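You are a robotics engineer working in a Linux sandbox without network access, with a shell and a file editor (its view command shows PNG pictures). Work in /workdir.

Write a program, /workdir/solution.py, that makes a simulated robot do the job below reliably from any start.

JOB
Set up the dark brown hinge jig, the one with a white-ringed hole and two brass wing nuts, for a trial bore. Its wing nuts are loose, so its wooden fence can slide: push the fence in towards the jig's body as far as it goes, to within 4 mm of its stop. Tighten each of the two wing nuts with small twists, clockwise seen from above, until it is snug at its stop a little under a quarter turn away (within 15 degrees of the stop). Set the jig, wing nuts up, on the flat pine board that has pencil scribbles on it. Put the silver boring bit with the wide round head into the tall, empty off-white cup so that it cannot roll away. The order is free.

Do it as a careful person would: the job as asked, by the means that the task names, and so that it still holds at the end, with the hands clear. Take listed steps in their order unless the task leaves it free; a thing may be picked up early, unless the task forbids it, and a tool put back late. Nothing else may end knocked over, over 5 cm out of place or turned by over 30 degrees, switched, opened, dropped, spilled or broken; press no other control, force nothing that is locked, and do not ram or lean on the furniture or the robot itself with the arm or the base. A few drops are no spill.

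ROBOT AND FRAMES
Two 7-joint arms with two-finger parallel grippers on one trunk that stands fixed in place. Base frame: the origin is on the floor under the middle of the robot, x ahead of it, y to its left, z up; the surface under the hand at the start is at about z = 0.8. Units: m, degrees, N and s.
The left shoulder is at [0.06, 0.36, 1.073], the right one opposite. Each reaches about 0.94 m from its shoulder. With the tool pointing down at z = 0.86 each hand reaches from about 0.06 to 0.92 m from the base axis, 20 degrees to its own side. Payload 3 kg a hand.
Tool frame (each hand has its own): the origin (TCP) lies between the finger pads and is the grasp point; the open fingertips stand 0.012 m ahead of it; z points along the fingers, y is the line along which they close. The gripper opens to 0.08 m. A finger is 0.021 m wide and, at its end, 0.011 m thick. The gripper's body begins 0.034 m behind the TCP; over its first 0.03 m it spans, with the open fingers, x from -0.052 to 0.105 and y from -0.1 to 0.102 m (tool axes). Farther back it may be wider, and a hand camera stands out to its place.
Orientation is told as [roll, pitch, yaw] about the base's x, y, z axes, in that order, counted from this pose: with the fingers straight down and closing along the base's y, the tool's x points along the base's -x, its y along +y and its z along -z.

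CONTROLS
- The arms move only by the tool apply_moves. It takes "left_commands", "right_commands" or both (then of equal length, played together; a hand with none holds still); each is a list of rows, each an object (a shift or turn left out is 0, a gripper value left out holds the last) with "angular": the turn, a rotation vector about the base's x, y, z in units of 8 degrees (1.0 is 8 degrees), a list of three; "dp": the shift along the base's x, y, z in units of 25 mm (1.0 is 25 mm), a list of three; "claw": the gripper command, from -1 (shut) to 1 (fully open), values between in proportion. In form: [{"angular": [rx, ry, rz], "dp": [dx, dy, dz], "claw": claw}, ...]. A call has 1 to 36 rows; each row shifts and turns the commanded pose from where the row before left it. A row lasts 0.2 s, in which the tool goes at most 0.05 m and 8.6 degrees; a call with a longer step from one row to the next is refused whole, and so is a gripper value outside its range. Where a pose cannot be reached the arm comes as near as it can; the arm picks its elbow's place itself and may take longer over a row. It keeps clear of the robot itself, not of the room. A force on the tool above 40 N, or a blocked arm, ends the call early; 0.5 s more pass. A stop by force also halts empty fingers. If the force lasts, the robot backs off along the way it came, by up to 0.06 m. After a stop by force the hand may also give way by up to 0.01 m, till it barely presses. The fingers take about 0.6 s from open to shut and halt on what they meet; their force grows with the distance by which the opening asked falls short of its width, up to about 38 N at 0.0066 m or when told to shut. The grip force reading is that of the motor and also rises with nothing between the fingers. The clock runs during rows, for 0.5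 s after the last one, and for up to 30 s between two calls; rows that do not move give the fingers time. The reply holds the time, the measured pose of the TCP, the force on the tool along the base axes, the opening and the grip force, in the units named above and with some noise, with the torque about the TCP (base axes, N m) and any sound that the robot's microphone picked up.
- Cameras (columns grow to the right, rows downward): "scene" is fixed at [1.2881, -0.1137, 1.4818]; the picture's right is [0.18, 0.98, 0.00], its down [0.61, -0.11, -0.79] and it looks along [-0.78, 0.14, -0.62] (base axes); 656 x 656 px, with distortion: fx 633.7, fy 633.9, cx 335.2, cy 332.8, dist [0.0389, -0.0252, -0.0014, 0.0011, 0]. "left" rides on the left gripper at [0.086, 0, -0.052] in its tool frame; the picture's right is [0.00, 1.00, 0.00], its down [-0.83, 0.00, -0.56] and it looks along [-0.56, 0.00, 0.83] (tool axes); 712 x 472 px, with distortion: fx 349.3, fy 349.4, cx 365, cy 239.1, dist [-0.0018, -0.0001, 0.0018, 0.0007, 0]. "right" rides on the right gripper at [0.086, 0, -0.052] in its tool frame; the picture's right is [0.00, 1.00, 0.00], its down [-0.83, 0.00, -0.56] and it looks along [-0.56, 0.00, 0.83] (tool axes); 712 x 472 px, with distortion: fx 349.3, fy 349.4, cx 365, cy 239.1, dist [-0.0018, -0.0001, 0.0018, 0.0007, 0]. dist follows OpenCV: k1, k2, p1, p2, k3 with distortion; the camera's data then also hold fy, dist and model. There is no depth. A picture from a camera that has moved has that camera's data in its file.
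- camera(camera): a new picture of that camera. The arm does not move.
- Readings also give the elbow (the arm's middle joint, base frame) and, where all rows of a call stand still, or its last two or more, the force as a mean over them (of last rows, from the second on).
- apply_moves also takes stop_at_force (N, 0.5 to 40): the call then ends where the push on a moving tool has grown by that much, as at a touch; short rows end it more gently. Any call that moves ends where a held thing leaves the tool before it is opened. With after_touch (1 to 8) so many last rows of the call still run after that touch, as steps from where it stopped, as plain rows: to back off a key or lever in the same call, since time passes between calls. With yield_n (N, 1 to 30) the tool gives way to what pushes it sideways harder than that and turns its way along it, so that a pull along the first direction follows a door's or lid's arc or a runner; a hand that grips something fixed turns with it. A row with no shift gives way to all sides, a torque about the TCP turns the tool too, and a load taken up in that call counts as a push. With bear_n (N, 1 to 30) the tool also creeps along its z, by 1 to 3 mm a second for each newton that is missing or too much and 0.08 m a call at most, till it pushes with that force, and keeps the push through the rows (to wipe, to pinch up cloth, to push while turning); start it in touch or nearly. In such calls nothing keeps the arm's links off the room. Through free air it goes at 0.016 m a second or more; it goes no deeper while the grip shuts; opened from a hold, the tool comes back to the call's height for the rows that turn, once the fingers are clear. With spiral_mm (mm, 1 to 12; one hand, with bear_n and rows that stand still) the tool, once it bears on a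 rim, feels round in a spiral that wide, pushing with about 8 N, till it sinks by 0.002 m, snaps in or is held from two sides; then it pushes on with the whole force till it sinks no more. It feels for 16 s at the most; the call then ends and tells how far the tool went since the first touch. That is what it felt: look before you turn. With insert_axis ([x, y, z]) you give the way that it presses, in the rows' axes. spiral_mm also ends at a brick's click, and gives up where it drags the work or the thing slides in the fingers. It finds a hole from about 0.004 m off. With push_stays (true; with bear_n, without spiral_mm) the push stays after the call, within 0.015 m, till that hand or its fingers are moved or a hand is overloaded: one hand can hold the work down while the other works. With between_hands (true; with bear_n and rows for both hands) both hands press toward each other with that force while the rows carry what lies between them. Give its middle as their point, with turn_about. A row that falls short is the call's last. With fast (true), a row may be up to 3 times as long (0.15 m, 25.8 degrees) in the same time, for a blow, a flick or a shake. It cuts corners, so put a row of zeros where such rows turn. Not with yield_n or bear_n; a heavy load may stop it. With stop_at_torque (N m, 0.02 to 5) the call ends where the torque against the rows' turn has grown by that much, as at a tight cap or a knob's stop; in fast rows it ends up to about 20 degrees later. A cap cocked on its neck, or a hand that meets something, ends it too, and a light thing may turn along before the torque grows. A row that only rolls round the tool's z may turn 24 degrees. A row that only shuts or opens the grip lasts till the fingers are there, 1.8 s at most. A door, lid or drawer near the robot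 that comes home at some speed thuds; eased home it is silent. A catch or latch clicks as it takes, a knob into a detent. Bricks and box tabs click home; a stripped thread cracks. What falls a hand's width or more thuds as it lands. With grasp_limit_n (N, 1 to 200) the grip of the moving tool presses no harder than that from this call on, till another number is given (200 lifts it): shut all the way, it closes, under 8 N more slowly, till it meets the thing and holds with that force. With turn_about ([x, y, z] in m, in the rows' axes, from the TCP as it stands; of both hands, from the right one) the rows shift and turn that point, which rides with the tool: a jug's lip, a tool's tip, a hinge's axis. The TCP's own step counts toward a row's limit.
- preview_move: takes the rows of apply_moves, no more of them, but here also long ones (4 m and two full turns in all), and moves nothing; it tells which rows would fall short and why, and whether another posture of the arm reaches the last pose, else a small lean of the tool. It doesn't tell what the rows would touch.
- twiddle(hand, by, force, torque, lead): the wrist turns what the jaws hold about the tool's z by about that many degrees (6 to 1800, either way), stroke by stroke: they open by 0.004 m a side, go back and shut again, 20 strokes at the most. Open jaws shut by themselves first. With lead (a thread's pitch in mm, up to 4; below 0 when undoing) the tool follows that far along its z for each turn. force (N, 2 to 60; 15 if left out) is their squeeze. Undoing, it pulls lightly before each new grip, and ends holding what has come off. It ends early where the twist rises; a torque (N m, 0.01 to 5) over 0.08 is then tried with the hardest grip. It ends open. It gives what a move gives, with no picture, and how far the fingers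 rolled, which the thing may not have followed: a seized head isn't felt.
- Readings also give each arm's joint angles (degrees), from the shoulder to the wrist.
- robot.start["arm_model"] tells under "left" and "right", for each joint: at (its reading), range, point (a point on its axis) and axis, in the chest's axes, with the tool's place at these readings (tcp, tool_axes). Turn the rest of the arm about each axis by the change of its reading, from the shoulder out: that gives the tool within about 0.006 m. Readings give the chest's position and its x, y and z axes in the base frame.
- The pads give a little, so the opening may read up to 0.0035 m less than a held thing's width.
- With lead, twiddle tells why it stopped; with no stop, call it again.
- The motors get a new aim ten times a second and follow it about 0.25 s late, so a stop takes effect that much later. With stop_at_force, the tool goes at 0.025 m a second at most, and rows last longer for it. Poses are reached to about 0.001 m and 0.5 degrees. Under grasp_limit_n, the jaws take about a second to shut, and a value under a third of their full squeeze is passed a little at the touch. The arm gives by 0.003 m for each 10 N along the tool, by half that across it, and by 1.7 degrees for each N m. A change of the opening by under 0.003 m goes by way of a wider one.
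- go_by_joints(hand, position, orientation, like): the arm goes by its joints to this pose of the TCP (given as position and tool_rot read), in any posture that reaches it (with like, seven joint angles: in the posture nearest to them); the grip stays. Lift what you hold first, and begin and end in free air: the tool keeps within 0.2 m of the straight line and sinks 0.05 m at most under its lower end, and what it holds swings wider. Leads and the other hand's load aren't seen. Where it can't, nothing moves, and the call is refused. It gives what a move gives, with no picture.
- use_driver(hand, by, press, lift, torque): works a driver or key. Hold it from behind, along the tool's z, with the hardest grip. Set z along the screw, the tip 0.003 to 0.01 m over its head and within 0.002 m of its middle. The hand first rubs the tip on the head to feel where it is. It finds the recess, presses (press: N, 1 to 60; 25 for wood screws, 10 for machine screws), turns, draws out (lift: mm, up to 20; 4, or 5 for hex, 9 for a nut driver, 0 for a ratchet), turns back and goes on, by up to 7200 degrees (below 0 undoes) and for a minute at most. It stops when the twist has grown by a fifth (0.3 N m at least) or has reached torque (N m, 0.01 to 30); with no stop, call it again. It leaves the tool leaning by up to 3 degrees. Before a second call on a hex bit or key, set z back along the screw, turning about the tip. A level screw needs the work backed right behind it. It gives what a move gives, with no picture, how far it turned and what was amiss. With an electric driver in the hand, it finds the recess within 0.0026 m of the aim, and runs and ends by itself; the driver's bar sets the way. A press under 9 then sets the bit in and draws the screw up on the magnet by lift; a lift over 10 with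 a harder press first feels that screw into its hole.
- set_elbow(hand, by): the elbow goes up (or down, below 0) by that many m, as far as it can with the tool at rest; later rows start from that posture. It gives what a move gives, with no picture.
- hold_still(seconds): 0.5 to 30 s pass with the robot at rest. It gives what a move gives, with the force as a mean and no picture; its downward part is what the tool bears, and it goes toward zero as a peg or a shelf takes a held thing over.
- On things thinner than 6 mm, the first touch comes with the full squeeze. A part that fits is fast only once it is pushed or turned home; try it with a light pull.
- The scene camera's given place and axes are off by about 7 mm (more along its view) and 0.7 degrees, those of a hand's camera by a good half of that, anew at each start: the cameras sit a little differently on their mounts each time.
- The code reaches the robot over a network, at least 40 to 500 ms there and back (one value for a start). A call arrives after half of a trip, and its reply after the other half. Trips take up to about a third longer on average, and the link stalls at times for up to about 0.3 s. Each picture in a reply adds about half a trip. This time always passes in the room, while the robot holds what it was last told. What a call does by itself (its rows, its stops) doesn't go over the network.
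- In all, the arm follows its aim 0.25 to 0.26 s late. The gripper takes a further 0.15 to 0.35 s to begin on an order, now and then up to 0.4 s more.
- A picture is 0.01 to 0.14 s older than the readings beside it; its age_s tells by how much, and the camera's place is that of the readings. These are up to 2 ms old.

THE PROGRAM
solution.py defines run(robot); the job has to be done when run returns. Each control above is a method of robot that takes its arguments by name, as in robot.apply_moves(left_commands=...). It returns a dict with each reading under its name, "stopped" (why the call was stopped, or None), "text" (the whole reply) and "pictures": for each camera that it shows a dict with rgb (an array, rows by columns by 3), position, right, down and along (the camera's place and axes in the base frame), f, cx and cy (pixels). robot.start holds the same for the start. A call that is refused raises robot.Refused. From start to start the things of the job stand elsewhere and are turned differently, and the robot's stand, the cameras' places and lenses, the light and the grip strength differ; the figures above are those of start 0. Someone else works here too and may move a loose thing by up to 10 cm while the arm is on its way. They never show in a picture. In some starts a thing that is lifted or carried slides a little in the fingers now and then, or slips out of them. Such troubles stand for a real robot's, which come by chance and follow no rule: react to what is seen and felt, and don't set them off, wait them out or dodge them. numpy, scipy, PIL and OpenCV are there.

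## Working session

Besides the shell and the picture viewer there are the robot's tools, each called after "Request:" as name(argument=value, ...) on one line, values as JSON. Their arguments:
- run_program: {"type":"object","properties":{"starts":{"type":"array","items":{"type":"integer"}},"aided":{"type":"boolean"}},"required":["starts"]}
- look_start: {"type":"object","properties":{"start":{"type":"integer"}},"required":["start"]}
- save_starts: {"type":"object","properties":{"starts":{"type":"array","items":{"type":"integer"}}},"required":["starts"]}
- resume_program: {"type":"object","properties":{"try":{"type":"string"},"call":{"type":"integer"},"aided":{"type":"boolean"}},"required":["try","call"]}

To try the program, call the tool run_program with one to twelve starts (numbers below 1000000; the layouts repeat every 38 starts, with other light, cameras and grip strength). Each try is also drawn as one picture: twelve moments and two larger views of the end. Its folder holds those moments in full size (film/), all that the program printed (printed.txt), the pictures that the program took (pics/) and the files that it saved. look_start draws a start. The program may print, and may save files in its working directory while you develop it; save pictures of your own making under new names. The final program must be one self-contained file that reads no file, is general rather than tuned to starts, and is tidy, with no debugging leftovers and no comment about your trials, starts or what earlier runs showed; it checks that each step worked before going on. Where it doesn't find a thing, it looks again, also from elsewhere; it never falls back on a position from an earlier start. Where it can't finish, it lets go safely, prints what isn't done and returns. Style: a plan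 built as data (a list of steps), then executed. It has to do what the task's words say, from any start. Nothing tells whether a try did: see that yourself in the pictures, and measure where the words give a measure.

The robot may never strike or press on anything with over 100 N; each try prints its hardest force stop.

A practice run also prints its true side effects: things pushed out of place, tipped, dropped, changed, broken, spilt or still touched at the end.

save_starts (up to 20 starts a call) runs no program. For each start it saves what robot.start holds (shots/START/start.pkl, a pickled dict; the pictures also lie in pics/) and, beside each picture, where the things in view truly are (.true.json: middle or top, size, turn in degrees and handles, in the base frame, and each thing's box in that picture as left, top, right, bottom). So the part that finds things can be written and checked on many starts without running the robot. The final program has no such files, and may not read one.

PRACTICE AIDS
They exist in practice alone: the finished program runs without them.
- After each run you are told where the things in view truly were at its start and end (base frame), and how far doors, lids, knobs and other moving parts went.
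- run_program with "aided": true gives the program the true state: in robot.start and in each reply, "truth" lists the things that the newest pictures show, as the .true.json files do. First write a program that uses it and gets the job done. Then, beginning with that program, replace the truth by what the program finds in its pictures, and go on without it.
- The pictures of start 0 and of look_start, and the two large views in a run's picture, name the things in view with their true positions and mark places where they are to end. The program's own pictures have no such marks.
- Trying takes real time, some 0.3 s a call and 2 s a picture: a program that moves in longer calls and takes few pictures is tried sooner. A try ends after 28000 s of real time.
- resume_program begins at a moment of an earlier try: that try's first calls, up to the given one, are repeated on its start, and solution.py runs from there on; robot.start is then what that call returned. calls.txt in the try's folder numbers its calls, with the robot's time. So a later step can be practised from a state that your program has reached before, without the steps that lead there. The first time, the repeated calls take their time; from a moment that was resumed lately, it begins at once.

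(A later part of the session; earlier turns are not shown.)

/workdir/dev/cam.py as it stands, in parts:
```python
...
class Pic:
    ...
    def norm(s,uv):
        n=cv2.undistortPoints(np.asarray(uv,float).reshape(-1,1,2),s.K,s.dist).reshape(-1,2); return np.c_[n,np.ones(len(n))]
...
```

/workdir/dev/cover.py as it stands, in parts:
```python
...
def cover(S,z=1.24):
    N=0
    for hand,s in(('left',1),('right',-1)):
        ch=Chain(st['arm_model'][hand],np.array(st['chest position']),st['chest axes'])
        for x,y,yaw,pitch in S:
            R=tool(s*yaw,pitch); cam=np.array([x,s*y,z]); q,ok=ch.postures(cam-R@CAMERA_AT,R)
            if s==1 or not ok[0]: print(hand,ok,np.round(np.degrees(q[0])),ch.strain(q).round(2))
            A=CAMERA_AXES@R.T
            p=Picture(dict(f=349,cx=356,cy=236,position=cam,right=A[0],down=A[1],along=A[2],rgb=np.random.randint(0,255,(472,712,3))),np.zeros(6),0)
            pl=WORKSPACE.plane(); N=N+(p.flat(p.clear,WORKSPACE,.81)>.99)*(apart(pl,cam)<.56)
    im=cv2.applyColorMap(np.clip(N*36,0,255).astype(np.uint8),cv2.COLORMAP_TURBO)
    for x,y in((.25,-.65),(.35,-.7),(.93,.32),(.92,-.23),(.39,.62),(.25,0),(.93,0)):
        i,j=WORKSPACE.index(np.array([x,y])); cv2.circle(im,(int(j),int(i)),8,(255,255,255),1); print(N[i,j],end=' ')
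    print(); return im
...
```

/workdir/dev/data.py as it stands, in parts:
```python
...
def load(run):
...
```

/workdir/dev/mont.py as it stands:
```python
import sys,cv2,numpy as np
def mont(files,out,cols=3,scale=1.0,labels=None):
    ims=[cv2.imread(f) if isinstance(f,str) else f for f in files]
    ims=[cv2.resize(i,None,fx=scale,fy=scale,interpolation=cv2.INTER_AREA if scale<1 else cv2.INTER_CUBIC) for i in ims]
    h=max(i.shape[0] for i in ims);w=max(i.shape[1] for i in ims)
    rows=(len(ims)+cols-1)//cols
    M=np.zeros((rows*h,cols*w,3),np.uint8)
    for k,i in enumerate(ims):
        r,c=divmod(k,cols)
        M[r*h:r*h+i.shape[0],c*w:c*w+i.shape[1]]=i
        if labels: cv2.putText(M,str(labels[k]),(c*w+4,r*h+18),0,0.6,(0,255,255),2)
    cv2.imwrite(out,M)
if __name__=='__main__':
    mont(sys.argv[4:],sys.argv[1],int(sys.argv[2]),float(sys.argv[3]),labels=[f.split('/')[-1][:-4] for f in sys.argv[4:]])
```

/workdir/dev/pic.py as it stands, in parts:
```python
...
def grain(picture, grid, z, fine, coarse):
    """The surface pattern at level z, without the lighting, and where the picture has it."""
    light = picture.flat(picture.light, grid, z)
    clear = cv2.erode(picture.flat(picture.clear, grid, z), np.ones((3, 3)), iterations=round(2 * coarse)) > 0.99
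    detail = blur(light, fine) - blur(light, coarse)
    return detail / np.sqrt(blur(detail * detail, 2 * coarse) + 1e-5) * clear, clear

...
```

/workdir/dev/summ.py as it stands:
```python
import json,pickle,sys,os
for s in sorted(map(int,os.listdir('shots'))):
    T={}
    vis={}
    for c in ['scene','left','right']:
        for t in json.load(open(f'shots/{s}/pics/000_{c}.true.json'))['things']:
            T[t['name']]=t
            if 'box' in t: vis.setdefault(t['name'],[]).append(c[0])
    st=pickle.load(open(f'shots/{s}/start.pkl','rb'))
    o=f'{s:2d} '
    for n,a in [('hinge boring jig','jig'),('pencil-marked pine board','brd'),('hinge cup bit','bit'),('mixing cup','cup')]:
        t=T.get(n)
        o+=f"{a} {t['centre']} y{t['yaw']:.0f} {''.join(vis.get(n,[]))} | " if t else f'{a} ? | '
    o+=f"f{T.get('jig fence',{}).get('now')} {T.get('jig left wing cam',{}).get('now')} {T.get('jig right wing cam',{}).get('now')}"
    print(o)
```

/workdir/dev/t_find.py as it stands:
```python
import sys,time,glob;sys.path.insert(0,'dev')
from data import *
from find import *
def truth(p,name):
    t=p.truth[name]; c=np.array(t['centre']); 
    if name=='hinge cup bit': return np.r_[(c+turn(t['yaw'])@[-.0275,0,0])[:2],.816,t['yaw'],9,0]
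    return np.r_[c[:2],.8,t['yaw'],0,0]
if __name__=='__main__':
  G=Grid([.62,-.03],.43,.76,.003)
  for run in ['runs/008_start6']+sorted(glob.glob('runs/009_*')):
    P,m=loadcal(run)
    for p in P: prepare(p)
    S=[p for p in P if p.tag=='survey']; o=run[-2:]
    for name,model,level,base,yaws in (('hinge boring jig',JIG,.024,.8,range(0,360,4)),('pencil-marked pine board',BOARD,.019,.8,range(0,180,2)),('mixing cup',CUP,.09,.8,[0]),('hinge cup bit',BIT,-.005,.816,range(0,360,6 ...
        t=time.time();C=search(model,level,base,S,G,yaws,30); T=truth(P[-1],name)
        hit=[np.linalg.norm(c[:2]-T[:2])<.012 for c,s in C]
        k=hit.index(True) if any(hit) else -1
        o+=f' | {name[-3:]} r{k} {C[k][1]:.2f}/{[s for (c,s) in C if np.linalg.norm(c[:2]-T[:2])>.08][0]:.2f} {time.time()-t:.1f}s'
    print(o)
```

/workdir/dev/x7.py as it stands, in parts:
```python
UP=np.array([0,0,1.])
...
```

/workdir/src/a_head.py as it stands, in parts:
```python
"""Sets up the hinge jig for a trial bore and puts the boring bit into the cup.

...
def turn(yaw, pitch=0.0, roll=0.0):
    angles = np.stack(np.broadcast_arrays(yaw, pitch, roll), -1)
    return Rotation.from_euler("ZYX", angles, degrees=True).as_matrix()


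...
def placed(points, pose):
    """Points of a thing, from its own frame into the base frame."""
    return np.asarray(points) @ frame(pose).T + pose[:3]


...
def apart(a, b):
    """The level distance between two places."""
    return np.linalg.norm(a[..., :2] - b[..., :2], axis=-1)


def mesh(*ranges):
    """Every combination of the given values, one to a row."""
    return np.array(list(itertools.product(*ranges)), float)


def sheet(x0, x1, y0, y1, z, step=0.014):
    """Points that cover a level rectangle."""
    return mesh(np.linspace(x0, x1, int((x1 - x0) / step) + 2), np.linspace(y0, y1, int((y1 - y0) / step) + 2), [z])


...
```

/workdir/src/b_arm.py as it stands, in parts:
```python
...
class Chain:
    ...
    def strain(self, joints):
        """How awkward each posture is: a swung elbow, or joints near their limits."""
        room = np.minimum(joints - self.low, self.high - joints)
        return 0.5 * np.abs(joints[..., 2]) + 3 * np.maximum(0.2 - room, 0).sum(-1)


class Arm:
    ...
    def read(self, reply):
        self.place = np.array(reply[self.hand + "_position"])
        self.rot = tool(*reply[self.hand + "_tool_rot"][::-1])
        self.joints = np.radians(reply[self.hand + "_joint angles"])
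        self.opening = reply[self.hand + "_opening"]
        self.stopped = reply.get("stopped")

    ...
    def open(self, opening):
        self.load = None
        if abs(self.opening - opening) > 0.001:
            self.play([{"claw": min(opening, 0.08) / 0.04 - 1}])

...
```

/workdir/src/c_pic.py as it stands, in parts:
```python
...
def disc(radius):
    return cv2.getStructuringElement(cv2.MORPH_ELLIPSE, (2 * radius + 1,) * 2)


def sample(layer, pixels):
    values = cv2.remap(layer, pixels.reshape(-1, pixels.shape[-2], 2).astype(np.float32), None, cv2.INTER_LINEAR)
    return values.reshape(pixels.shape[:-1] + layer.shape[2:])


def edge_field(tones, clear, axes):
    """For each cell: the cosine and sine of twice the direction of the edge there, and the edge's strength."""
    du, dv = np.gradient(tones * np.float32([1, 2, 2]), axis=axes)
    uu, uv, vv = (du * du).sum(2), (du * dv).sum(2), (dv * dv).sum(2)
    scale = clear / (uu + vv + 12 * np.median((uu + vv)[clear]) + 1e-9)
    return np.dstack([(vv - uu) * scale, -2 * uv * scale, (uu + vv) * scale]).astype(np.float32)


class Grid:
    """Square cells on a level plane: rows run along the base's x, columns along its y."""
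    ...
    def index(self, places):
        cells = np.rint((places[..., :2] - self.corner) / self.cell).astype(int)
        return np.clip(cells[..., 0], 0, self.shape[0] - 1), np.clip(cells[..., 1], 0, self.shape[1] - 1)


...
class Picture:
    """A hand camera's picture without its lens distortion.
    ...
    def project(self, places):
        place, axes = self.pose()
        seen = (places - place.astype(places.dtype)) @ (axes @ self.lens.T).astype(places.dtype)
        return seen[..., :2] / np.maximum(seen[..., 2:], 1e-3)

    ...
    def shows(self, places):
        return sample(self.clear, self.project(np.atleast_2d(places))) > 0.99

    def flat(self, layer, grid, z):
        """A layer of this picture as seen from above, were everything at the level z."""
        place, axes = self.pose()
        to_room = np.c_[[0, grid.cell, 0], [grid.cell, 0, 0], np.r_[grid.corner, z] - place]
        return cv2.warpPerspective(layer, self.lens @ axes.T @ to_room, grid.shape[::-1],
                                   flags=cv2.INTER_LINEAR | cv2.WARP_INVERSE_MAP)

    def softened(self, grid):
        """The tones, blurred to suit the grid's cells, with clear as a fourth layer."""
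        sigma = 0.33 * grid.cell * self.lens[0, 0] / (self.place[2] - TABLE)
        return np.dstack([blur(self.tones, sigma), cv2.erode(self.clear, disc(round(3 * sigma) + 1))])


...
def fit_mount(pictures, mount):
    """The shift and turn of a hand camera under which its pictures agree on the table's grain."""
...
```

View /workdir/start0/pics/000_scene.png

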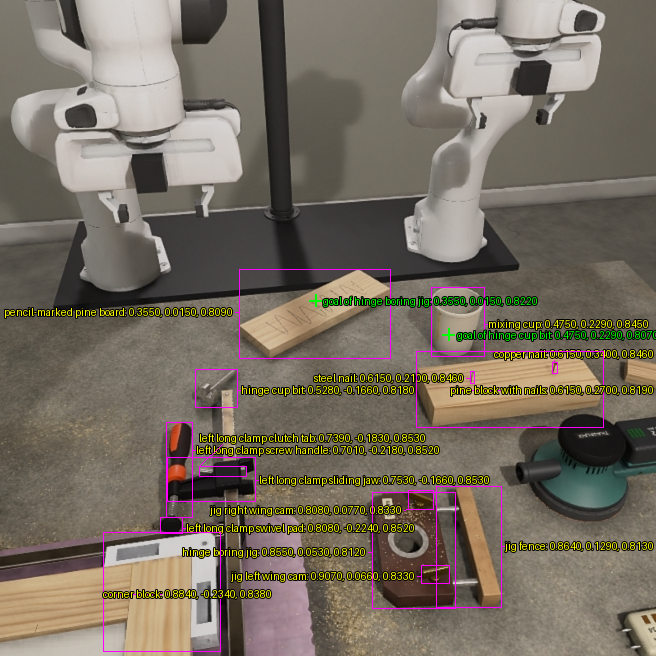

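```bash
cd /workdir; python3 dev/summ.py | cut -c1-175 | sed 's/, 0.8[0-9]*\]/]/g' | head -38; cat dev/t3.py; cat dev/x5.py | head -80
```

```text
 0 jig [0.855, 0.053] y174 slr | brd [0.355, 0.015] y121 sl | bit [0.528, -0.166] y145 slr | cup [0.475, 0.229] y-168 sl | f0.02 80.0 80.0
 1 jig [0.725, 0.123] y129 slr | brd [0.49, 0.054] y112 slr | bit [0.258, -0.237] y-9 s | cup [0.391, 0.337] y44 s | f0.02 80.0 80.0
 2 jig [0.887, 0.1] y-175 slr | brd [0.326, -0.066] y-87 s | bit [0.402, -0.284] y105 s | cup [0.427, 0.435] y105 sl | f0.02 80.0 80.0
 3 jig [0.849, 0.044] y112 slr | brd [0.408, -0.137] y154 slr | bit [0.469, -0.291] y37 s | cup [0.494, 0.518] y48 sl | f0.02 80.0 80.0
 4 jig [0.642, 0.02] y-136 slr | brd [0.398, -0.091] y171 slr | bit [0.338, -0.398] y-49 s | cup [0.503, 0.412] y-155 sl | f0.02 80.0 80.0
 5 jig [0.712, 0.135] y7 slr | brd [0.487, 0.004] y-173 slr | bit [0.49, -0.362] y32 sr | cup [0.288, 0.265] y-124 s | f0.02 80.0 80.0
 6 jig [0.673, -0.254] y-162 slr | brd [0.438, 0.047] y-83 sr | bit [0.497, -0.361] y-104 sr | cup [0.313, 0.205] y169 s | f0.02 80.0 80.0
 7 jig [0.925, 0.05] y-87 slr | brd [0.456, -0.122] y20 slr | bit [0.331, -0.406] y-117 s | cup [0.377, 0.265] y37 s | f0.02 80.0 80.0
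 8 jig [0.708, 0.147] y73 slr | brd [0.358, 0.019] y117 slr | bit [0.297, -0.343] y-122 s | cup [0.506, 0.23] y81 slr | f0.02 80.0 80.0
 9 jig [0.837, -0.012] y-10 slr | brd [0.352, 0.017] y-22 slr | bit [0.438, -0.235] y129 sr | cup [0.383, 0.375] y75 sl | f0.02 80.0 80.0
10 jig [0.905, 0.257] y16 slr | brd [0.394, 0.153] y-158 slr | bit [0.389, -0.039] y-177 sl | cup [0.444, 0.329] y39 sl | f0.02 80.0 80.0
11 jig [0.701, -0.039] y-88 slr | brd [0.412, -0.155] y-14 slr | bit [0.364, -0.388] y-11 s | cup [0.382, 0.356] y12 s | f0.02 80.0 80.0
12 jig [0.817, 0.083] y14 slr | brd [0.377, -0.197] y85 sl | bit [0.347, -0.467] y-13 s | cup [0.32, 0.441] y-95 s | f0.02 80.0 80.0
13 jig [0.915, 0.25] y-130 slr | brd [0.487, 0.012] y-9 slr | bit [0.426, -0.357] y89 sr | cup [0.414, 0.222] y6 sr | f0.02 80.0 80.0
14 jig [0.855, 0.098] y165 slr | brd [0.404, 0.03] y-82 slr | bit [0.466, -0.373] y139 sr | cup [0.321, 0.299] y176 s | f0.02 80.0 80.0
15 jig [0.898, 0.131] y-163 slr | brd [0.456, -0.005] y-168 slr | bit [0.292, -0.161] y74 s | cup [0.315, 0.399] y-147 s | f0.02 80.0 80.0
16 jig [0.868, 0.048] y-82 slr | brd [0.426, -0.049] y-138 slr | bit [0.336, -0.241] y-47 s | cup [0.298, 0.358] y71 s | f0.02 80.0 80.0
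17 jig [0.927, 0.268] y-153 slr | brd [0.462, 0.133] y54 slr | bit [0.373, -0.226] y-42 s | cup [0.411, 0.455] y138 sl | f0.02 80.0 80.0
18 jig [0.733, -0.186] y-127 slr | brd [0.379, -0.139] y-76 slr | bit [0.521, -0.292] y-175 slr | cup [0.392, 0.286] y106 sl | f0.02 80.0 80.0
19 jig [0.769, 0.049] y-144 slr | brd [0.437, -0.063] y81 slr | bit [0.292, -0.475] y-170 s | cup [0.435, 0.452] y26 s | f0.02 80.0 80.0
20 jig [0.913, -0.23] y2 slr | brd [0.355, -0.171] y-180 slr | bit [0.351, -0.696] y-117 sr | cup [0.401, 0.096] y8 s | f0.02 80.0 80.0
21 jig [0.685, -0.041] y-118 slr | brd [0.389, 0.131] y-163 sl | bit [0.334, -0.486] y-69 s | cup [0.398, 0.445] y38 s | f0.02 80.0 80.0
22 jig [0.637, 0.054] y-172 slr | brd [0.449, -0.155] y-29 sr | bit [0.435, -0.403] y-130 sr | cup [0.397, 0.189] y-9 sr | f0.02 80.0 80.0
23 jig [0.779, 0.043] y94 slr | brd [0.497, -0.059] y-90 slr | bit [0.33, -0.107] y-93 s | cup [0.354, 0.436] y149 s | f0.02 80.0 80.0
24 jig [0.693, -0.163] y-159 slr | brd [0.518, -0.156] y-75 slr | bit [0.325, -0.206] y11 sr | cup [0.497, 0.262] y-115 sl | f0.02 80.0 80.0
25 jig [0.724, 0.087] y160 slr | brd [0.367, -0.077] y52 sr | bit [0.367, -0.484] y-89 s | cup [0.415, 0.483] y-111 s | f0.02 80.0 80.0
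26 jig [0.796, -0.032] y88 slr | brd [0.356, -0.042] y-114 sl | bit [0.327, -0.518] y-167 s | cup [0.402, 0.323] y-31 s | f0.02 80.0 80.0
27 jig [0.867, 0.299] y172 slr | brd [0.425, -0.013] y-97 s | bit [0.258, -0.173] y-38 s | cup [0.367, 0.574] y-65 sl | f0.02 80.0 80.0
28 jig [0.772, -0.103] y139 slr | brd [0.459, -0.296] y-6 sr | bit [0.256, -0.652] y-128 s | cup [0.344, -0.127] y105 sr | f0.02 80.0 80.0
29 jig [0.892, 0.047] y-62 slr | brd [0.446, 0.088] y-85 slr | bit [0.252, -0.234] y63 s | cup [0.379, 0.4] y-8 s | f0.02 80.0 80.0
30 jig [0.688, 0.072] y-107 slr | brd [0.364, -0.105] y108 s | bit [0.507, -0.072] y118 slr | cup [0.317, 0.464] y65 s | f0.02 80.0 80.0
31 jig [0.852, 0.079] y-176 slr | brd [0.325, -0.013] y26 sl | bit [0.388, -0.229] y-73 s | cup [0.261, 0.232] y69 s | f0.02 80.0 80.0
32 jig [0.76, -0.162] y-132 slr | brd [0.566, 0.037] y-82 slr | bit [0.609, -0.201] y163 slr | cup [0.41, 0.197] y-168 sl | f0.02 80.0 80.0
33 jig [0.915, 0.233] y175 slr | brd [0.388, -0.065] y146 sr | bit [0.378, -0.364] y35 sr | cup [0.388, 0.618] y139 sl | f0.02 80.0 80.0
34 jig [0.715, -0.089] y142 slr | brd [0.317, 0.073] y-63 slr | bit [0.446, -0.351] y147 sr | cup [0.304, 0.279] y0 s | f0.02 80.0 80.0
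35 jig [0.93, 0.323] y0 slr | brd [0.464, 0.145] y180 slr | bit [0.443, -0.149] y130 s | cup [0.453, 0.484] y-25 sl | f0.02 80.0 80.0
36 jig [0.808, 0.109] y31 slr | brd [0.504, -0.105] y110 slr | bit [0.366, -0.132] y117 s | cup [0.375, 0.39] y-150 s | f0.02 80.0 80.0
37 jig [0.844, 0.181] y59 slr | brd [0.437, 0.177] y-99 sl | bit [0.341, -0.27] y-71 s | cup [0.289, 0.296] y7 s | f0.02 80.0 80.0
import sys,time,glob;sys.path.insert(0,'dev')
from t_find import *
from mont import mont
rng=np.random.default_rng(1)
ims=[]
def draw(p,model,pose,half=.09):
    R=frames(pose); pts=model[:,:3]@R.T+pose[:3]; vis=(((p.told_place-pts)*(model[:,6:9]@R.T)).sum(1)>0)&(model[:,9]>0)
    px=p.project(pts[vis]); c=px.mean(0); r=max(40,np.abs(px-c).max()*1.15); k=110/r
    M=np.array([[k,0,110-k*c[0]],[0,k,110-k*c[1]]]); im=cv2.warpAffine(p.rgb,M,(220,220),flags=cv2.INTER_CUBIC)[:,:,::-1].copy()
    for q in px*k+M[:,2]: im[int(round(q[1])),int(round(q[0]))]=(0,255,0)
    return im
if __name__=='__main__':
  for run in ['runs/008_start6']+sorted(glob.glob('runs/009_*')):
    P,m=loadcal(run)
    for p in P: prepare(p)
    o=run[-2:]
    for name,model,sp in (('hinge boring jig',JIG,[.003,.003,.002,2,1,1]),('pencil-marked pine board',BOARD,[.003,.003,.002,1,0,0]),('mixing cup',CUP,[.003,.003,.002,0,0,0]),('hinge cup bit',BIT,[.004,.004,.002,4,2,0])):
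        T=truth(P[-1],name); ps=[p for p in P if p.tag==name]
        t=time.time(); pose,s=refine(model,T+np.array(sp)*rng.normal(size=6)*.8,ps,sp); d=pose-T
        d[:3]=turn(-T[3])@d[:3]*1000
        o+=f' | {name[-3:]} {s:.2f} '+' '.join('%.1f'%v for v in d[:3 if name[0]=='m' else 4 if name[0]=='p' else 6 if name[-1]=='g' else 5])
        if name[-1] in 'tg': ims.append(draw(ps[0],model,pose))
    print(o,'%.2f'%(time.time()-t))
  mont(ims,'dev/v.png',7,1)
import pickle,time
def run(robot):
    st=robot.start
    ch={h:Chain(st['arm_model'][h],np.array(st['chest position']),st['chest axes']) for h in('left','right')}
    truth={t['name']:t for t in st['truth']}
    log=[]
    def go(h,p,R,q=None):
        if q is None:
            q,ok=ch[h].postures([p],[R]); q=q[0]
            if not ok[0]: print('no ik',h,p); return False
        t=time.time()
        try: r=robot.go_by_joints(hand=h,position=list(map(float,p)),orientation=list(map(float,Rotation.from_matrix(R@FINGERS_DOWN).as_euler('xyz',degrees=True))),like=list(map(float,np.degrees(q))))
        except robot.Refused as e: print('refused',e); return False
        if r['stopped']: print(h,r['time'],np.round((r[h+'_position']-p)*1000,1),np.round(r[h+'_joint angles']-np.degrees(q)),r['stopped'],round(time.time()-t,1))
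        return True
    def snap(h,tag):
        a=robot.hold_still(seconds=.5)
        r=robot.camera(camera=h); p=dict(r['pictures'][h]); del p['rgb']
        for t in r['truth']: truth[t['name']]=t
        log.append(dict(hand=h,tag=tag,pic=p,truth=dict(truth),pos=a[h+'_position'],rot=a[h+'_tool_rot']))
    def view(h,target,d,pitch,n,tag):
        yaws=np.arange(-180,180,15.); C=[]
        for pt in (pitch,pitch-10,pitch-20,pitch+10):
            for y in yaws:
                R=tool(y,pt); ray=R@turn(0,8)@CAMERA_LOOKS
                cam=target-ray*d; C.append((cam-R@CAMERA_AT,R,cam,y,pt))
        q,ok=ch[h].postures([c[0] for c in C],[c[1] for c in C])
        ok&=np.array([c[0][2]>.96 for c in C])
        cams=np.array([c[2] for c in C]); cost=np.array([abs(c[4]-pitch)*.02 for c in C])+np.abs(q[:,6]+.5)*.1+np.abs(q[:,2])*.3
        got=[]
        for k in range(n):
            c=cost+1e3*~ok
            for g in got: c=c+30*np.maximum(0,.5*d-np.linalg.norm(cams-cams[g],axis=1))
            got.append(int(np.argmin(c)))
        for g in sorted(got,key=lambda g:q[g,6]):
            if ok[g] and go(h,C[g][0],C[g][1],q[g]): snap(h,tag)
    park={'left':np.array([.4,.45,1.15]),'right':np.array([.4,-.45,1.15])}
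    go('left',park['left'],tool(0))
    for h,s in (('right',-1),('left',1)):
        for x,y,yaw,pitch in ((.33,.15,25,25),(.33,.48,0,25),(.56,.42,-15,15),(.56,.14,-45,15)):
            R=tool(s*yaw,pitch)
            if go(h,np.array([x,s*y,1.2])-R@CAMERA_AT,R): snap(h,'survey')
        go(h,park[h],tool(0))
    for name,d,pitch,n in (('hinge cup bit',.25,15,3),('hinge boring jig',.29,15,4),('pencil-marked pine board',.3,20,3),('mixing cup',.26,20,2)):
        P=np.array(truth[name]['centre']); h='left' if P[1]>0 else 'right'
        view(h,P,d,pitch,n,name); go(h,park[h],tool(0))
    pickle.dump(log,open('log.pkl','wb'))
```

```bash
cd /workdir; python3 - <<'E'
import sys;sys.path.insert(0,'dev')
from mont import mont
import cv2
L=[6,11,24,9,12,13,19,30,32,15,22,36]
mont([cv2.imread(f'shots/{s}/pics/000_scene.png')[220:] for s in L],'dev/v.png',3,.9,L)
E
```

```text
(no output)
```

View /workdir/dev/v.png

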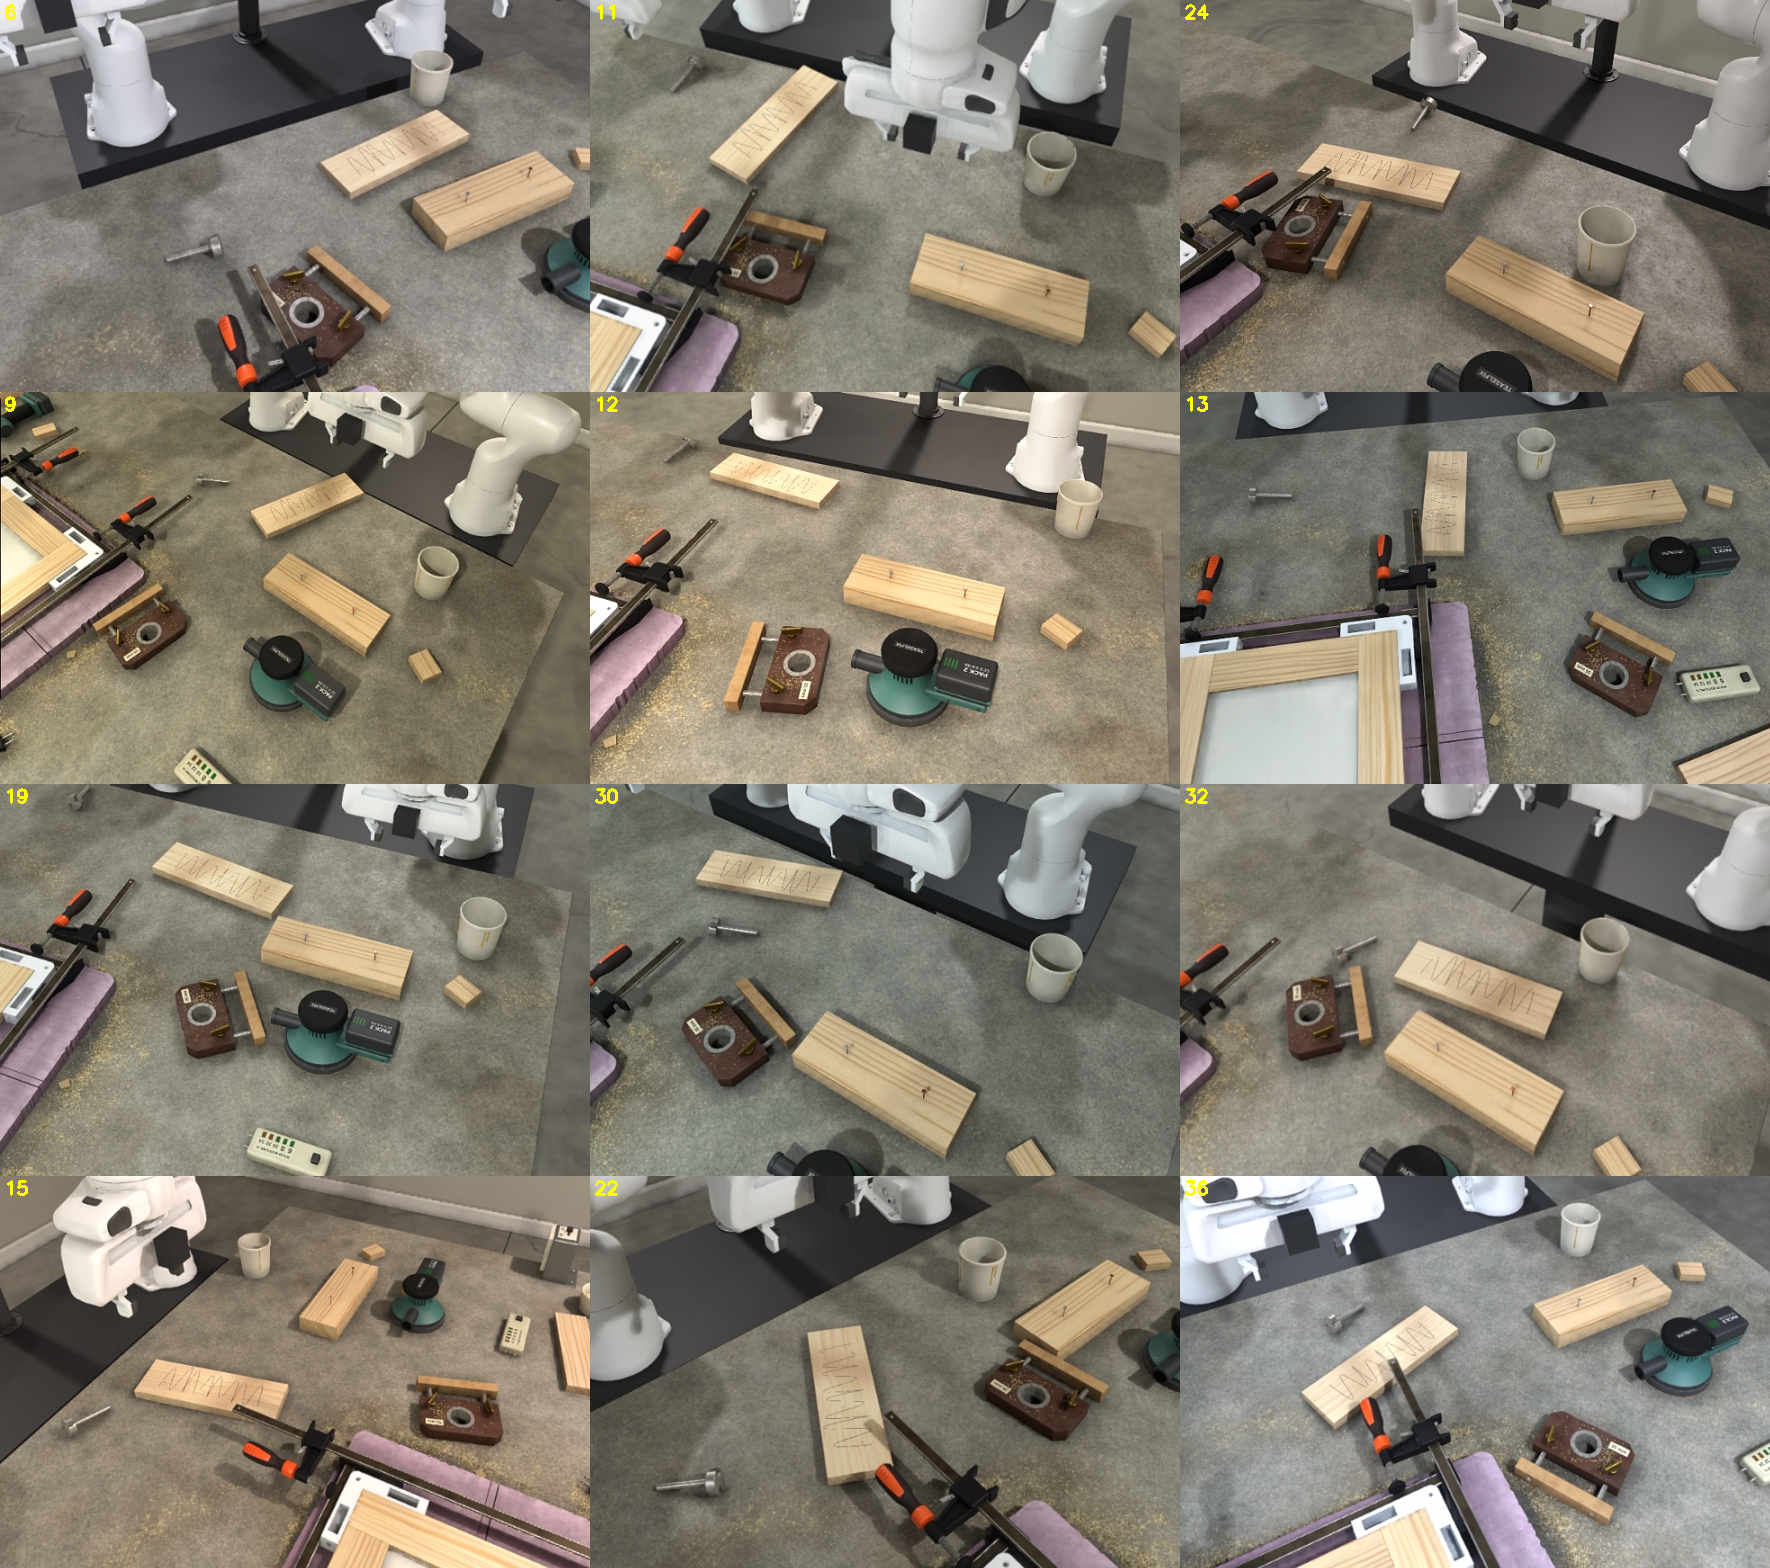

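```bash
cd /workdir; python3 - <<'E'
import re
s=open('dev/cover.py').read()
s=s[:s.index('A=[(.30')]+'''
A=[(.56,.10,-25,8),(.58,.38,0,5),(.46,.62,15,25),(.32,.62,0,30),(.36,.36,-20,32),(.34,.08,0,26)]
B=[(.56,.02,-10,8),(.58,.26,10,5),(.54,.54,0,15),(.38,.70,20,32),(.32,.48,-30,30),(.42,.16,-20,36)]
mont([cover(A,1.2),cover(B,1.2)],'dev/v.png',2,1.2)
'''
s=s.replace("if s==1 or not ok[0]","if not ok[0] or ch.strain(q)>.3")
open('dev/cover.py','w').write(s)
E
python3 dev/cover.py; python3 - <<'E'
import pickle,numpy as np
o=[]
for s in range(38):
    st=pickle.load(open(f'/workdir/shots/{s}/start.pkl','rb'))
    o.append(np.r_[st['chest position'],st['left_position'],st['right_position'],st['left_tool_rot'],st['right_tool_rot'],st['pictures']['left']['f']])
print(np.min(o,0).round(3),np.max(o,0).round(3))
E
```

```text
2 3 2 2 3 4 2 
2 2 3 4 2 2 2 
[-0.000e+00 -0.000e+00  1.073e+00  3.340e-01 -1.000e-02  1.111e+00
  4.030e-01 -4.620e-01  1.111e+00  0.000e+00  0.000e+00  0.000e+00
  0.000e+00  0.000e+00  0.000e+00  3.493e+02] [ 0.000e+00  0.000e+00  1.073e+00  6.220e-01  5.650e-01  1.209e+00
  6.340e-01 -4.100e-02  1.211e+00  0.000e+00  0.000e+00  0.000e+00
  0.000e+00  0.000e+00  0.000e+00  3.493e+02]
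```

View /workdir/dev/v.png

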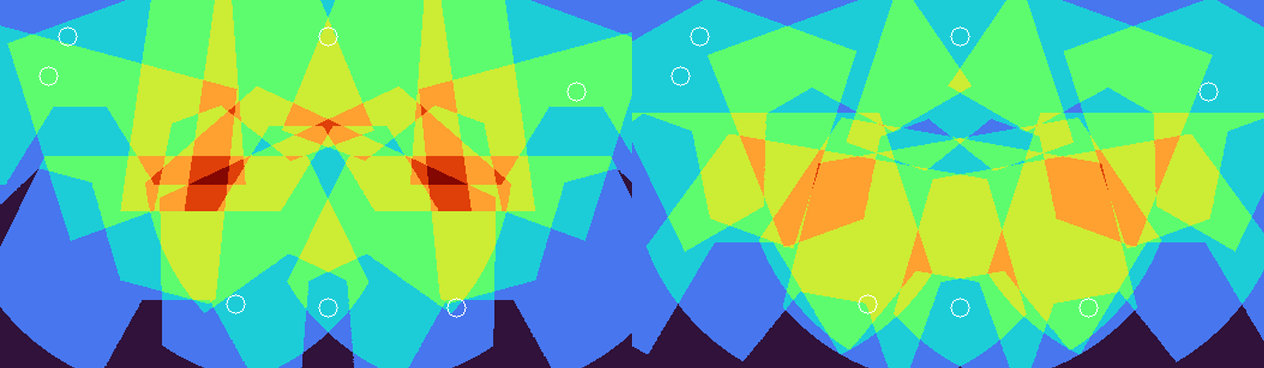

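```bash
cd /workdir; cat > src/d_things.py <<'E'


# ------------------------------------------------------------------------------------------------------ things

def line(a, b, weight=1.0, facing=UP):
    """Short pieces of an edge given in millimetres: each has a place, a direction, a side it is seen from and a weight.

    A negative weight marks a spot that has to be free of edges.
    """
    a, b = np.array(a, float), np.array(b, float)
    length = np.linalg.norm(b - a)
    count = int(length / 3) + 1
    return [np.r_[(a + (b - a) * (k + 0.5) / count) / 1000, (b - a) / length, facing, weight] for k in range(count)]


def sides(corners):
    return zip(corners, corners[1:] + corners[:1])


def loop(corners, z, weight=1.0):
    return [piece for a, b in sides(corners) for piece in line((*a, z), (*b, z), weight)]


def block(corners, top):
    feet = [piece for a, b in sides(corners) for piece in line((*a, 0), (*b, 0), 0.5, (b[1] - a[1], a[0] - b[0], 0))]
    return loop(corners, top) + feet


def rectangle(x0, x1, y0, y1):
    return [(x0, y0), (x1, y0), (x1, y1), (x0, y1)]


def circle(radius, y=0.0):
    return [(radius * np.cos(a), y + radius * np.sin(a)) for a in np.radians(range(0, 360, 10))]


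def bit_head(facing):
    return [piece for x in (-14, 0) for a, b in sides(circle(17.5))
            for piece in line((x, *a), (x, *b), 1.5, (facing(x), *a))]


def ring(radius, z):
    return [(x, y, z) for x, y in circle(radius)]


# A thing rests at z with the given pitch; its plainest edges then lie at the given level.
Rest = namedtuple("Rest", "z pitch level")
# The tones at these points have to lie between low and high.
Patch = namedtuple("Patch", "points low high")
Thing = namedtuple("Thing", "name edges rests yaws spread least patches")

JIG = Thing(
    "the hinge jig",
    np.array(block([(-70, -39), (70, -39), (70, 25), (56, 39), (-56, 39), (-70, 25)], 24) + loop(circle(17.5, 3), 24, 1.5)
             + loop(circle(24, 3), 24, 2) + loop(rectangle(31, 61, 15, 27), 24, 2)),
    [Rest(TABLE, 0, TABLE + 0.024), Rest(BOARD_TOP, 0, BOARD_TOP + 0.024)], range(0, 360, 4),
    (0.003, 0.003, 0.002, 2, 1, 1), 0.3,
    [Patch(sheet(-0.06, -0.03, 0.0, 0.025, 0.024), (-3, 0.08, -1), (0.2, 2, 1))])
BOARD = Thing(
    "the scribbled board", np.array(block(rectangle(-140, 140, -44.5, 44.5), 19)),
    [Rest(TABLE, 0, BOARD_TOP)], range(0, 180, 2), (0.004, 0.003, 0, 1, 0, 0), 0.45,
    [Patch(sheet(-0.13, 0.13, -0.03, 0.03, 0.019), (-0.2, 0.0, 0.0), (3, 1, 1))])
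CUP = Thing(
    "the tall cup", np.array(loop(circle(40.5), 91) + loop(circle(37.5), 91)),
    [Rest(TABLE, 0, CUP_RIM)], [0], (0.003, 0.003, 0.001, 0, 0, 0), 0.3,
    [Patch(np.array(ring(39, 91)) / 1000, (-0.2, -0.2, -0.2), (3, 0.2, 0.3))])
# The bit's origin is where its head meets its shank, and its x runs up the shank.
BIT = Thing(
    "the boring bit",
    np.array([piece for y in (-5, -2.5, 0, 2.5, 5) for piece in line((2, y, 0), (70, y, 0), 1 if abs(y) == 5 else 0.5)]
             + line((72, -4, 0), (72, 4, 0), 3) + bit_head(lambda x: 1.25 * (x + 7))
             + [piece for y in (-5, 0, 5) for x in (-46, 82) for piece in line((x, y, 0), (x + 22, y, 0), -0.7)]
             + [piece for y in (-22, 22) for piece in line((15, y, 0), (80, y, 0), -0.5)]),
    [Rest(TABLE + 0.016, 9, TABLE + 0.011)], range(0, 360, 6), (0.005, 0.005, 0.001, 4, 0, 0), 0.2,
    [Patch(sheet(0.0, 0.07, y, y, 0.0), (-0.9, -0.12, -0.15), (3, 0.12, 0.15)) for y in (-0.018, 0.0, 0.018)])

FENCE = np.array(block(rectangle(-74, 74, -69.5, -49.5), 26))
WING = np.array(loop(rectangle(-17, 17, -2.3, 2.3), 43))


def agreement(edges, poses, pictures):
    """For each pose, how well the pictures show these edges there: 0 by chance, near 1 at best."""
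    rots = turn(*poses[:, 3:].T).transpose(0, 2, 1)
    places, along, facing = (np.float32(edges[:, k:k + 3] @ rots) for k in (0, 3, 6))
    places += poses[:, None, :3]
    total = full = 0
    for picture in pictures:
        pixels = picture.project(places)
        way = picture.project(places + 0.002 * along) - pixels
        u, v = np.moveaxis(way / (np.linalg.norm(way, axis=2, keepdims=True) + 1e-6), 2, 0)
        cosine, sine, strength = np.moveaxis(sample(picture.edges, pixels), 2, 0)
        weights = edges[:, 9] * sample(picture.clear, pixels) * (((picture.place - places) * facing).sum(2) > 0)
        total = total + (weights * np.where(weights > 0, cosine * (u * u - v * v) + sine * 2 * u * v, strength)).sum(1)
        full = full + np.maximum(weights, 0).sum(1)
    return total / (full + 0.3 * np.maximum(edges[:, 9], 0).sum())


def refine(edges, pose, pictures, spread, rounds=14):
    """The pose near the given one that agrees best with the pictures, and its agreement."""
    dice, spread = np.random.default_rng(0), np.array(spread, float)
    for _ in range(rounds):
        poses = np.vstack([pose, pose + spread * dice.standard_normal((60, 6))])
        best = poses[np.argsort(-agreement(edges, poses, pictures))[:8]]
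        spread = 0.55 * spread + 0.45 * np.sqrt(((best - pose) ** 2).mean(0))
        pose = best.mean(0)
    return pose, agreement(edges, pose[None], pictures)[0]


def tones_at(places, pictures):
    """The mean tones that the pictures show at each row of places."""
    places, total, count = np.float32(places), 0, 1e-6
    for picture in pictures:
        pixels = picture.project(places)
        clear = sample(picture.clear, pixels)[..., None]
        total, count = total + (clear * sample(picture.tones, pixels)).sum(-2), count + clear.sum(-2)
    return total / count


def coloured_like(thing, pose, pictures):
    tones = [tones_at(placed(patch.points, pose), pictures) for patch in thing.patches]
    return all((patch.low <= tone).all() and (tone <= patch.high).all() for patch, tone in zip(thing.patches, tones))


def sightings(thing, rest, pictures, grid):
    """Rough poses, the likeliest first, from laying the thing's edges over the pictures as seen from above."""
    field, count = np.zeros(grid.shape + (3,), np.float32), 0.5
    for picture in pictures:
        layers = picture.flat(picture.softened(grid), grid, rest.level)
        clear = cv2.erode(layers[..., 3], disc(2)) > 0.99
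        if clear.any():
            field, count = field + edge_field(layers[..., :3], clear, (0, 1)), count + clear[..., None]
    size = [fft.next_fast_len(n + int(0.15 / grid.cell)) for n in grid.shape]
    spectrum = fft.rfft2(np.float32(field / count), size, (0, 1))
    edges = thing.edges[np.abs(rest.z + thing.edges[:, :3] @ turn(0, rest.pitch)[2] - rest.level) < 0.012]
    best, best_yaw = np.full(grid.shape, -1.0), np.zeros(grid.shape)
    for yaw in thing.yaws:
        cells = np.rint(edges[:, :3] @ turn(yaw, rest.pitch).T / grid.cell).astype(int)
        u, v, _ = turn(yaw, rest.pitch) @ edges[:, 3:6].T
        wanted, stencil = edges[:, 9] > 0, np.zeros(size + [3], np.float32)
        np.add.at(stencil, (-cells[:, 0], -cells[:, 1]), np.c_[(u * u - v * v) * wanted, 2 * u * v * wanted, ~wanted] * edges[:, 9:])
        fit = fft.irfft2((spectrum * fft.rfft2(stencil, axes=(0, 1))).sum(2), size)[:grid.shape[0], :grid.shape[1]]
        best_yaw[fit > best] = yaw
        best = np.maximum(best, fit)
    peaks = np.argwhere(best == cv2.dilate(best, disc(5)))
    peaks = peaks[np.argsort(-best[tuple(peaks.T)])[:80]]
    return [np.r_[grid.places(peak, rest.z), best_yaw[tuple(peak)], rest.pitch, 0] for peak in peaks]


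def candidates(thing, pictures, grid):
    """Poses at which the pictures may show the thing, with their agreements, the best first."""
    found = []
    for rest in thing.rests:
        rough = (pose for pose in sightings(thing, rest, pictures, grid) if coloured_like(thing, pose, pictures))
        for pose in itertools.islice(rough, 12 if thing is BIT else 3):
            views = [picture for picture in pictures if picture.shows(placed(thing.edges[:, :3], pose)).any()]
            found.append(refine(thing.edges, pose, views, thing.spread, 8))
    return sorted(found, key=lambda one: -one[1])


def scribbled(pose, pictures):
    """Whether strokes run across the board's grain."""
    strokes = np.array([piece for x in np.arange(-110, 110, 1.0) for piece in line((x, -12, 19), (x, 12, 19))])
    return np.mean([agreement(stroke, pose[None], pictures)[0] for stroke in np.split(strokes, 220)])


def fence_gap(pose, pictures):
    """How far the fence stands out from its stop."""
    gaps = np.arange(-0.002, 0.025, 0.0005)
    poses = np.array([np.r_[placed((0, -gap, 0), pose), pose[3:]] for gap in gaps])
    return gaps[agreement(FENCE, poses, pictures).argmax()]


def wing_angle(pivot, pose, pictures):
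    """The direction of a wing nut's blade in the jig's frame, from its edges and its yellow brass."""
    angles = np.arange(0.0, 180.0)
    poses = np.array([np.r_[placed(pivot, pose), pose[3] + angle, 0, 0] for angle in angles])
    blade = mesh([-0.016, -0.014, -0.012, -0.01, 0.01, 0.012, 0.014, 0.016], [0], [0.037, 0.04, 0.0425])
    tones = tones_at(np.array([placed(blade, one) for one in poses]), pictures)
    return agreement(WING, poses, pictures), tones
E
cat > dev/lib.py <<'E'
import sys,glob,pickle,os,time
sys.path.insert(0,'/workdir/dev')
exec(''.join(open(f).read() for f in sorted(glob.glob('/workdir/src/[a-h]_*.py'))))
from mont import mont
def load9(run):
    log=pickle.load(open(f'{run}/log.pkl','rb'))
    fs=sorted(f for f in glob.glob(f'{run}/pics/*.png') if '/000_' not in f)
    mounts={'left':np.zeros(6),'right':np.zeros(6)}; P=[]
    for f,l in zip(fs,log):
        d=dict(l['pic']); d['rgb']=cv2.imread(f)[:,:,::-1]
        p=Picture(d,mounts[l['hand']],.08); p.hand=l['hand']; p.tag=l['tag']; p.truth=l['truth']; p.rgb=d['rgb']; P.append(p)
    f=f'{run}/mounts2.pkl'
    if not os.path.exists(f):
        pickle.dump({h:fit_mount([p for p in P if p.hand==h and p.tag=='survey'],np.zeros(6)) for h in mounts},open(f,'wb'))
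    for h,v in pickle.load(open(f,'rb')).items(): mounts[h][:]=v
    return P,mounts
NAMES={'hinge boring jig':JIG,'pencil-marked pine board':BOARD,'mixing cup':CUP,'hinge cup bit':BIT}
def true_pose(T,name):
    t=T[name]; c=np.array(t['centre'])
    if name=='hinge cup bit': return np.r_[(c+turn(t['yaw'])@[-.0275,0,0])[:2],.816,t['yaw'],9,0]
    return np.r_[c[:2],t['foot_top_z'][0],t['yaw'],0,0]
RUNS9=['runs/008_start6']+sorted(glob.glob('runs/009_*'))
def col(h):
    return cv2.applyColorMap(np.clip(h/.12*255,0,255).astype(np.uint8),cv2.COLORMAP_TURBO)
E
cat > dev/t5.py <<'E'
from lib import *
for run in RUNS9:
    t=time.time(); P,m=load9(run); S=[p for p in P if p.tag=='survey']; o=run[-2:]+' %.0fs'%(time.time()-t)
    for name,th in NAMES.items():
        t=time.time(); T=true_pose(P[-1].truth,name); C=candidates(th,S,WORKSPACE)
        hit=[s for c,s in C if apart(c,T)<.012]; miss=[s for c,s in C if apart(c,T)>.06]
        o+=f' | {name[-3:]} {hit[0] if hit else -1:.2f}/{miss[0] if miss else 0:.2f}'
        ps=[p for p in P if p.tag==name]; C=candidates(th,ps,Grid(T,.2,.2,.002))
        pose,s=refine(th.edges,C[0][0],ps,th.spread); miss=[s for c,s in C if apart(c,T)>.06]
        o+=f' {s:.2f}/{miss[0] if miss else 0:.2f} e{1000*apart(pose,T):.1f} {time.time()-t:.0f}s'
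    print(o,flush=True)
E
python3 dev/t5.py
```

```text
t6 5s | jig 0.65/0.13 0.67/0.18 e0.6 8s | ard 0.76/0.42 0.73/0.00 e0.8 4s | cup 0.60/0.12 0.60/0.16 e0.3 1s | bit 0.31/0.24 0.28/0.22 e0.5 6s
45 5s | jig 0.60/0.20 0.76/0.13 e0.3 6s | ard 0.75/0.33 0.75/0.44 e1.0 5s | cup 0.63/0.19 0.51/0.13 e0.4 1s | bit 0.42/0.28 0.39/0.12 e1.3 6s
47 3s | jig 0.68/0.23 0.75/0.20 e1.1 7s | ard 0.77/0.34 0.79/0.38 e0.1 5s | cup 0.64/0.18 0.56/0.13 e0.3 1s | bit 0.32/0.26 0.32/0.24 e1.4 5s
49 3s | jig 0.68/0.20 0.69/0.17 e0.9 8s | ard 0.76/0.50 0.78/0.40 e1.0 5s | cup 0.60/0.14 0.50/0.12 e0.3 1s | bit 0.37/0.24 0.34/0.12 e0.9 6s
51 3s | jig 0.69/0.21 0.73/0.18 e1.0 9s | ard 0.73/0.00 0.73/0.00 e0.6 5s | cup 0.63/0.21 0.57/0.21 e0.4 1s | bit 0.35/0.26 0.35/0.17 e1.1 6s
57 3s | jig 0.70/0.23 0.74/0.12 e1.0 8s | ard 0.77/0.34 0.75/0.46 e0.7 4s | cup 0.66/0.21 0.62/0.14 e0.4 1s | bit -1.00/0.27 0.32/0.21 e0.8 6s
58 3s | jig 0.71/0.19 0.66/0.09 e0.8 8s | ard 0.75/0.38 0.73/0.38 e1.1 4s | cup 0.62/0.31 0.58/0.14 e0.7 1s | bit 0.26/0.25 0.30/0.17 e1.2 7s
62 3s | jig 0.61/0.22 0.65/0.21 e0.9 9s | ard 0.79/0.38 0.76/0.00 e0.6 4s | cup 0.60/0.13 0.59/0.11 e0.4 1s | bit 0.34/0.29 0.30/0.13 e1.3 5s
66 4s | jig 0.75/0.21 0.72/0.12 e0.7 7s | ard 0.71/0.43 0.73/0.00 e0.9 5s | cup 0.60/0.12 0.64/0.13 e0.8 1s | bit 0.22/0.30 0.37/0.16 e0.7 5s
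67 3s | jig 0.59/0.22 0.75/0.14 e0.8 7s | ard 0.78/0.36 0.75/0.00 e0.7 4s | cup 0.61/0.23 0.53/0.12 e1.9 1s | bit 0.32/0.20 0.38/0.19 e0.3 6s
68 3s | jig 0.76/0.23 0.73/0.19 e0.2 8s | ard 0.73/0.34 0.29/0.29 e89.2 5s | cup 0.61/0.16 0.62/0.09 e0.7 1s | bit -1.00/0.20 0.33/0.14 e1.5 6s
70 2s | jig 0.72/0.21 0.74/0.13 e0.8 7s | ard 0.82/0.35 0.75/0.00 e0.1 5s | cup 0.62/0.16 0.60/0.15 e0.4 1s | bit 0.34/0.26 0.25/0.16 e0.4 5s
74 3s | jig 0.73/0.22 0.73/0.22 e0.6 9s | ard 0.76/0.33 0.72/0.44 e0.5 5s | cup 0.62/0.22 0.55/0.15 e0.8 1s | bit 0.34/0.19 0.36/0.14 e1.0 5s
```

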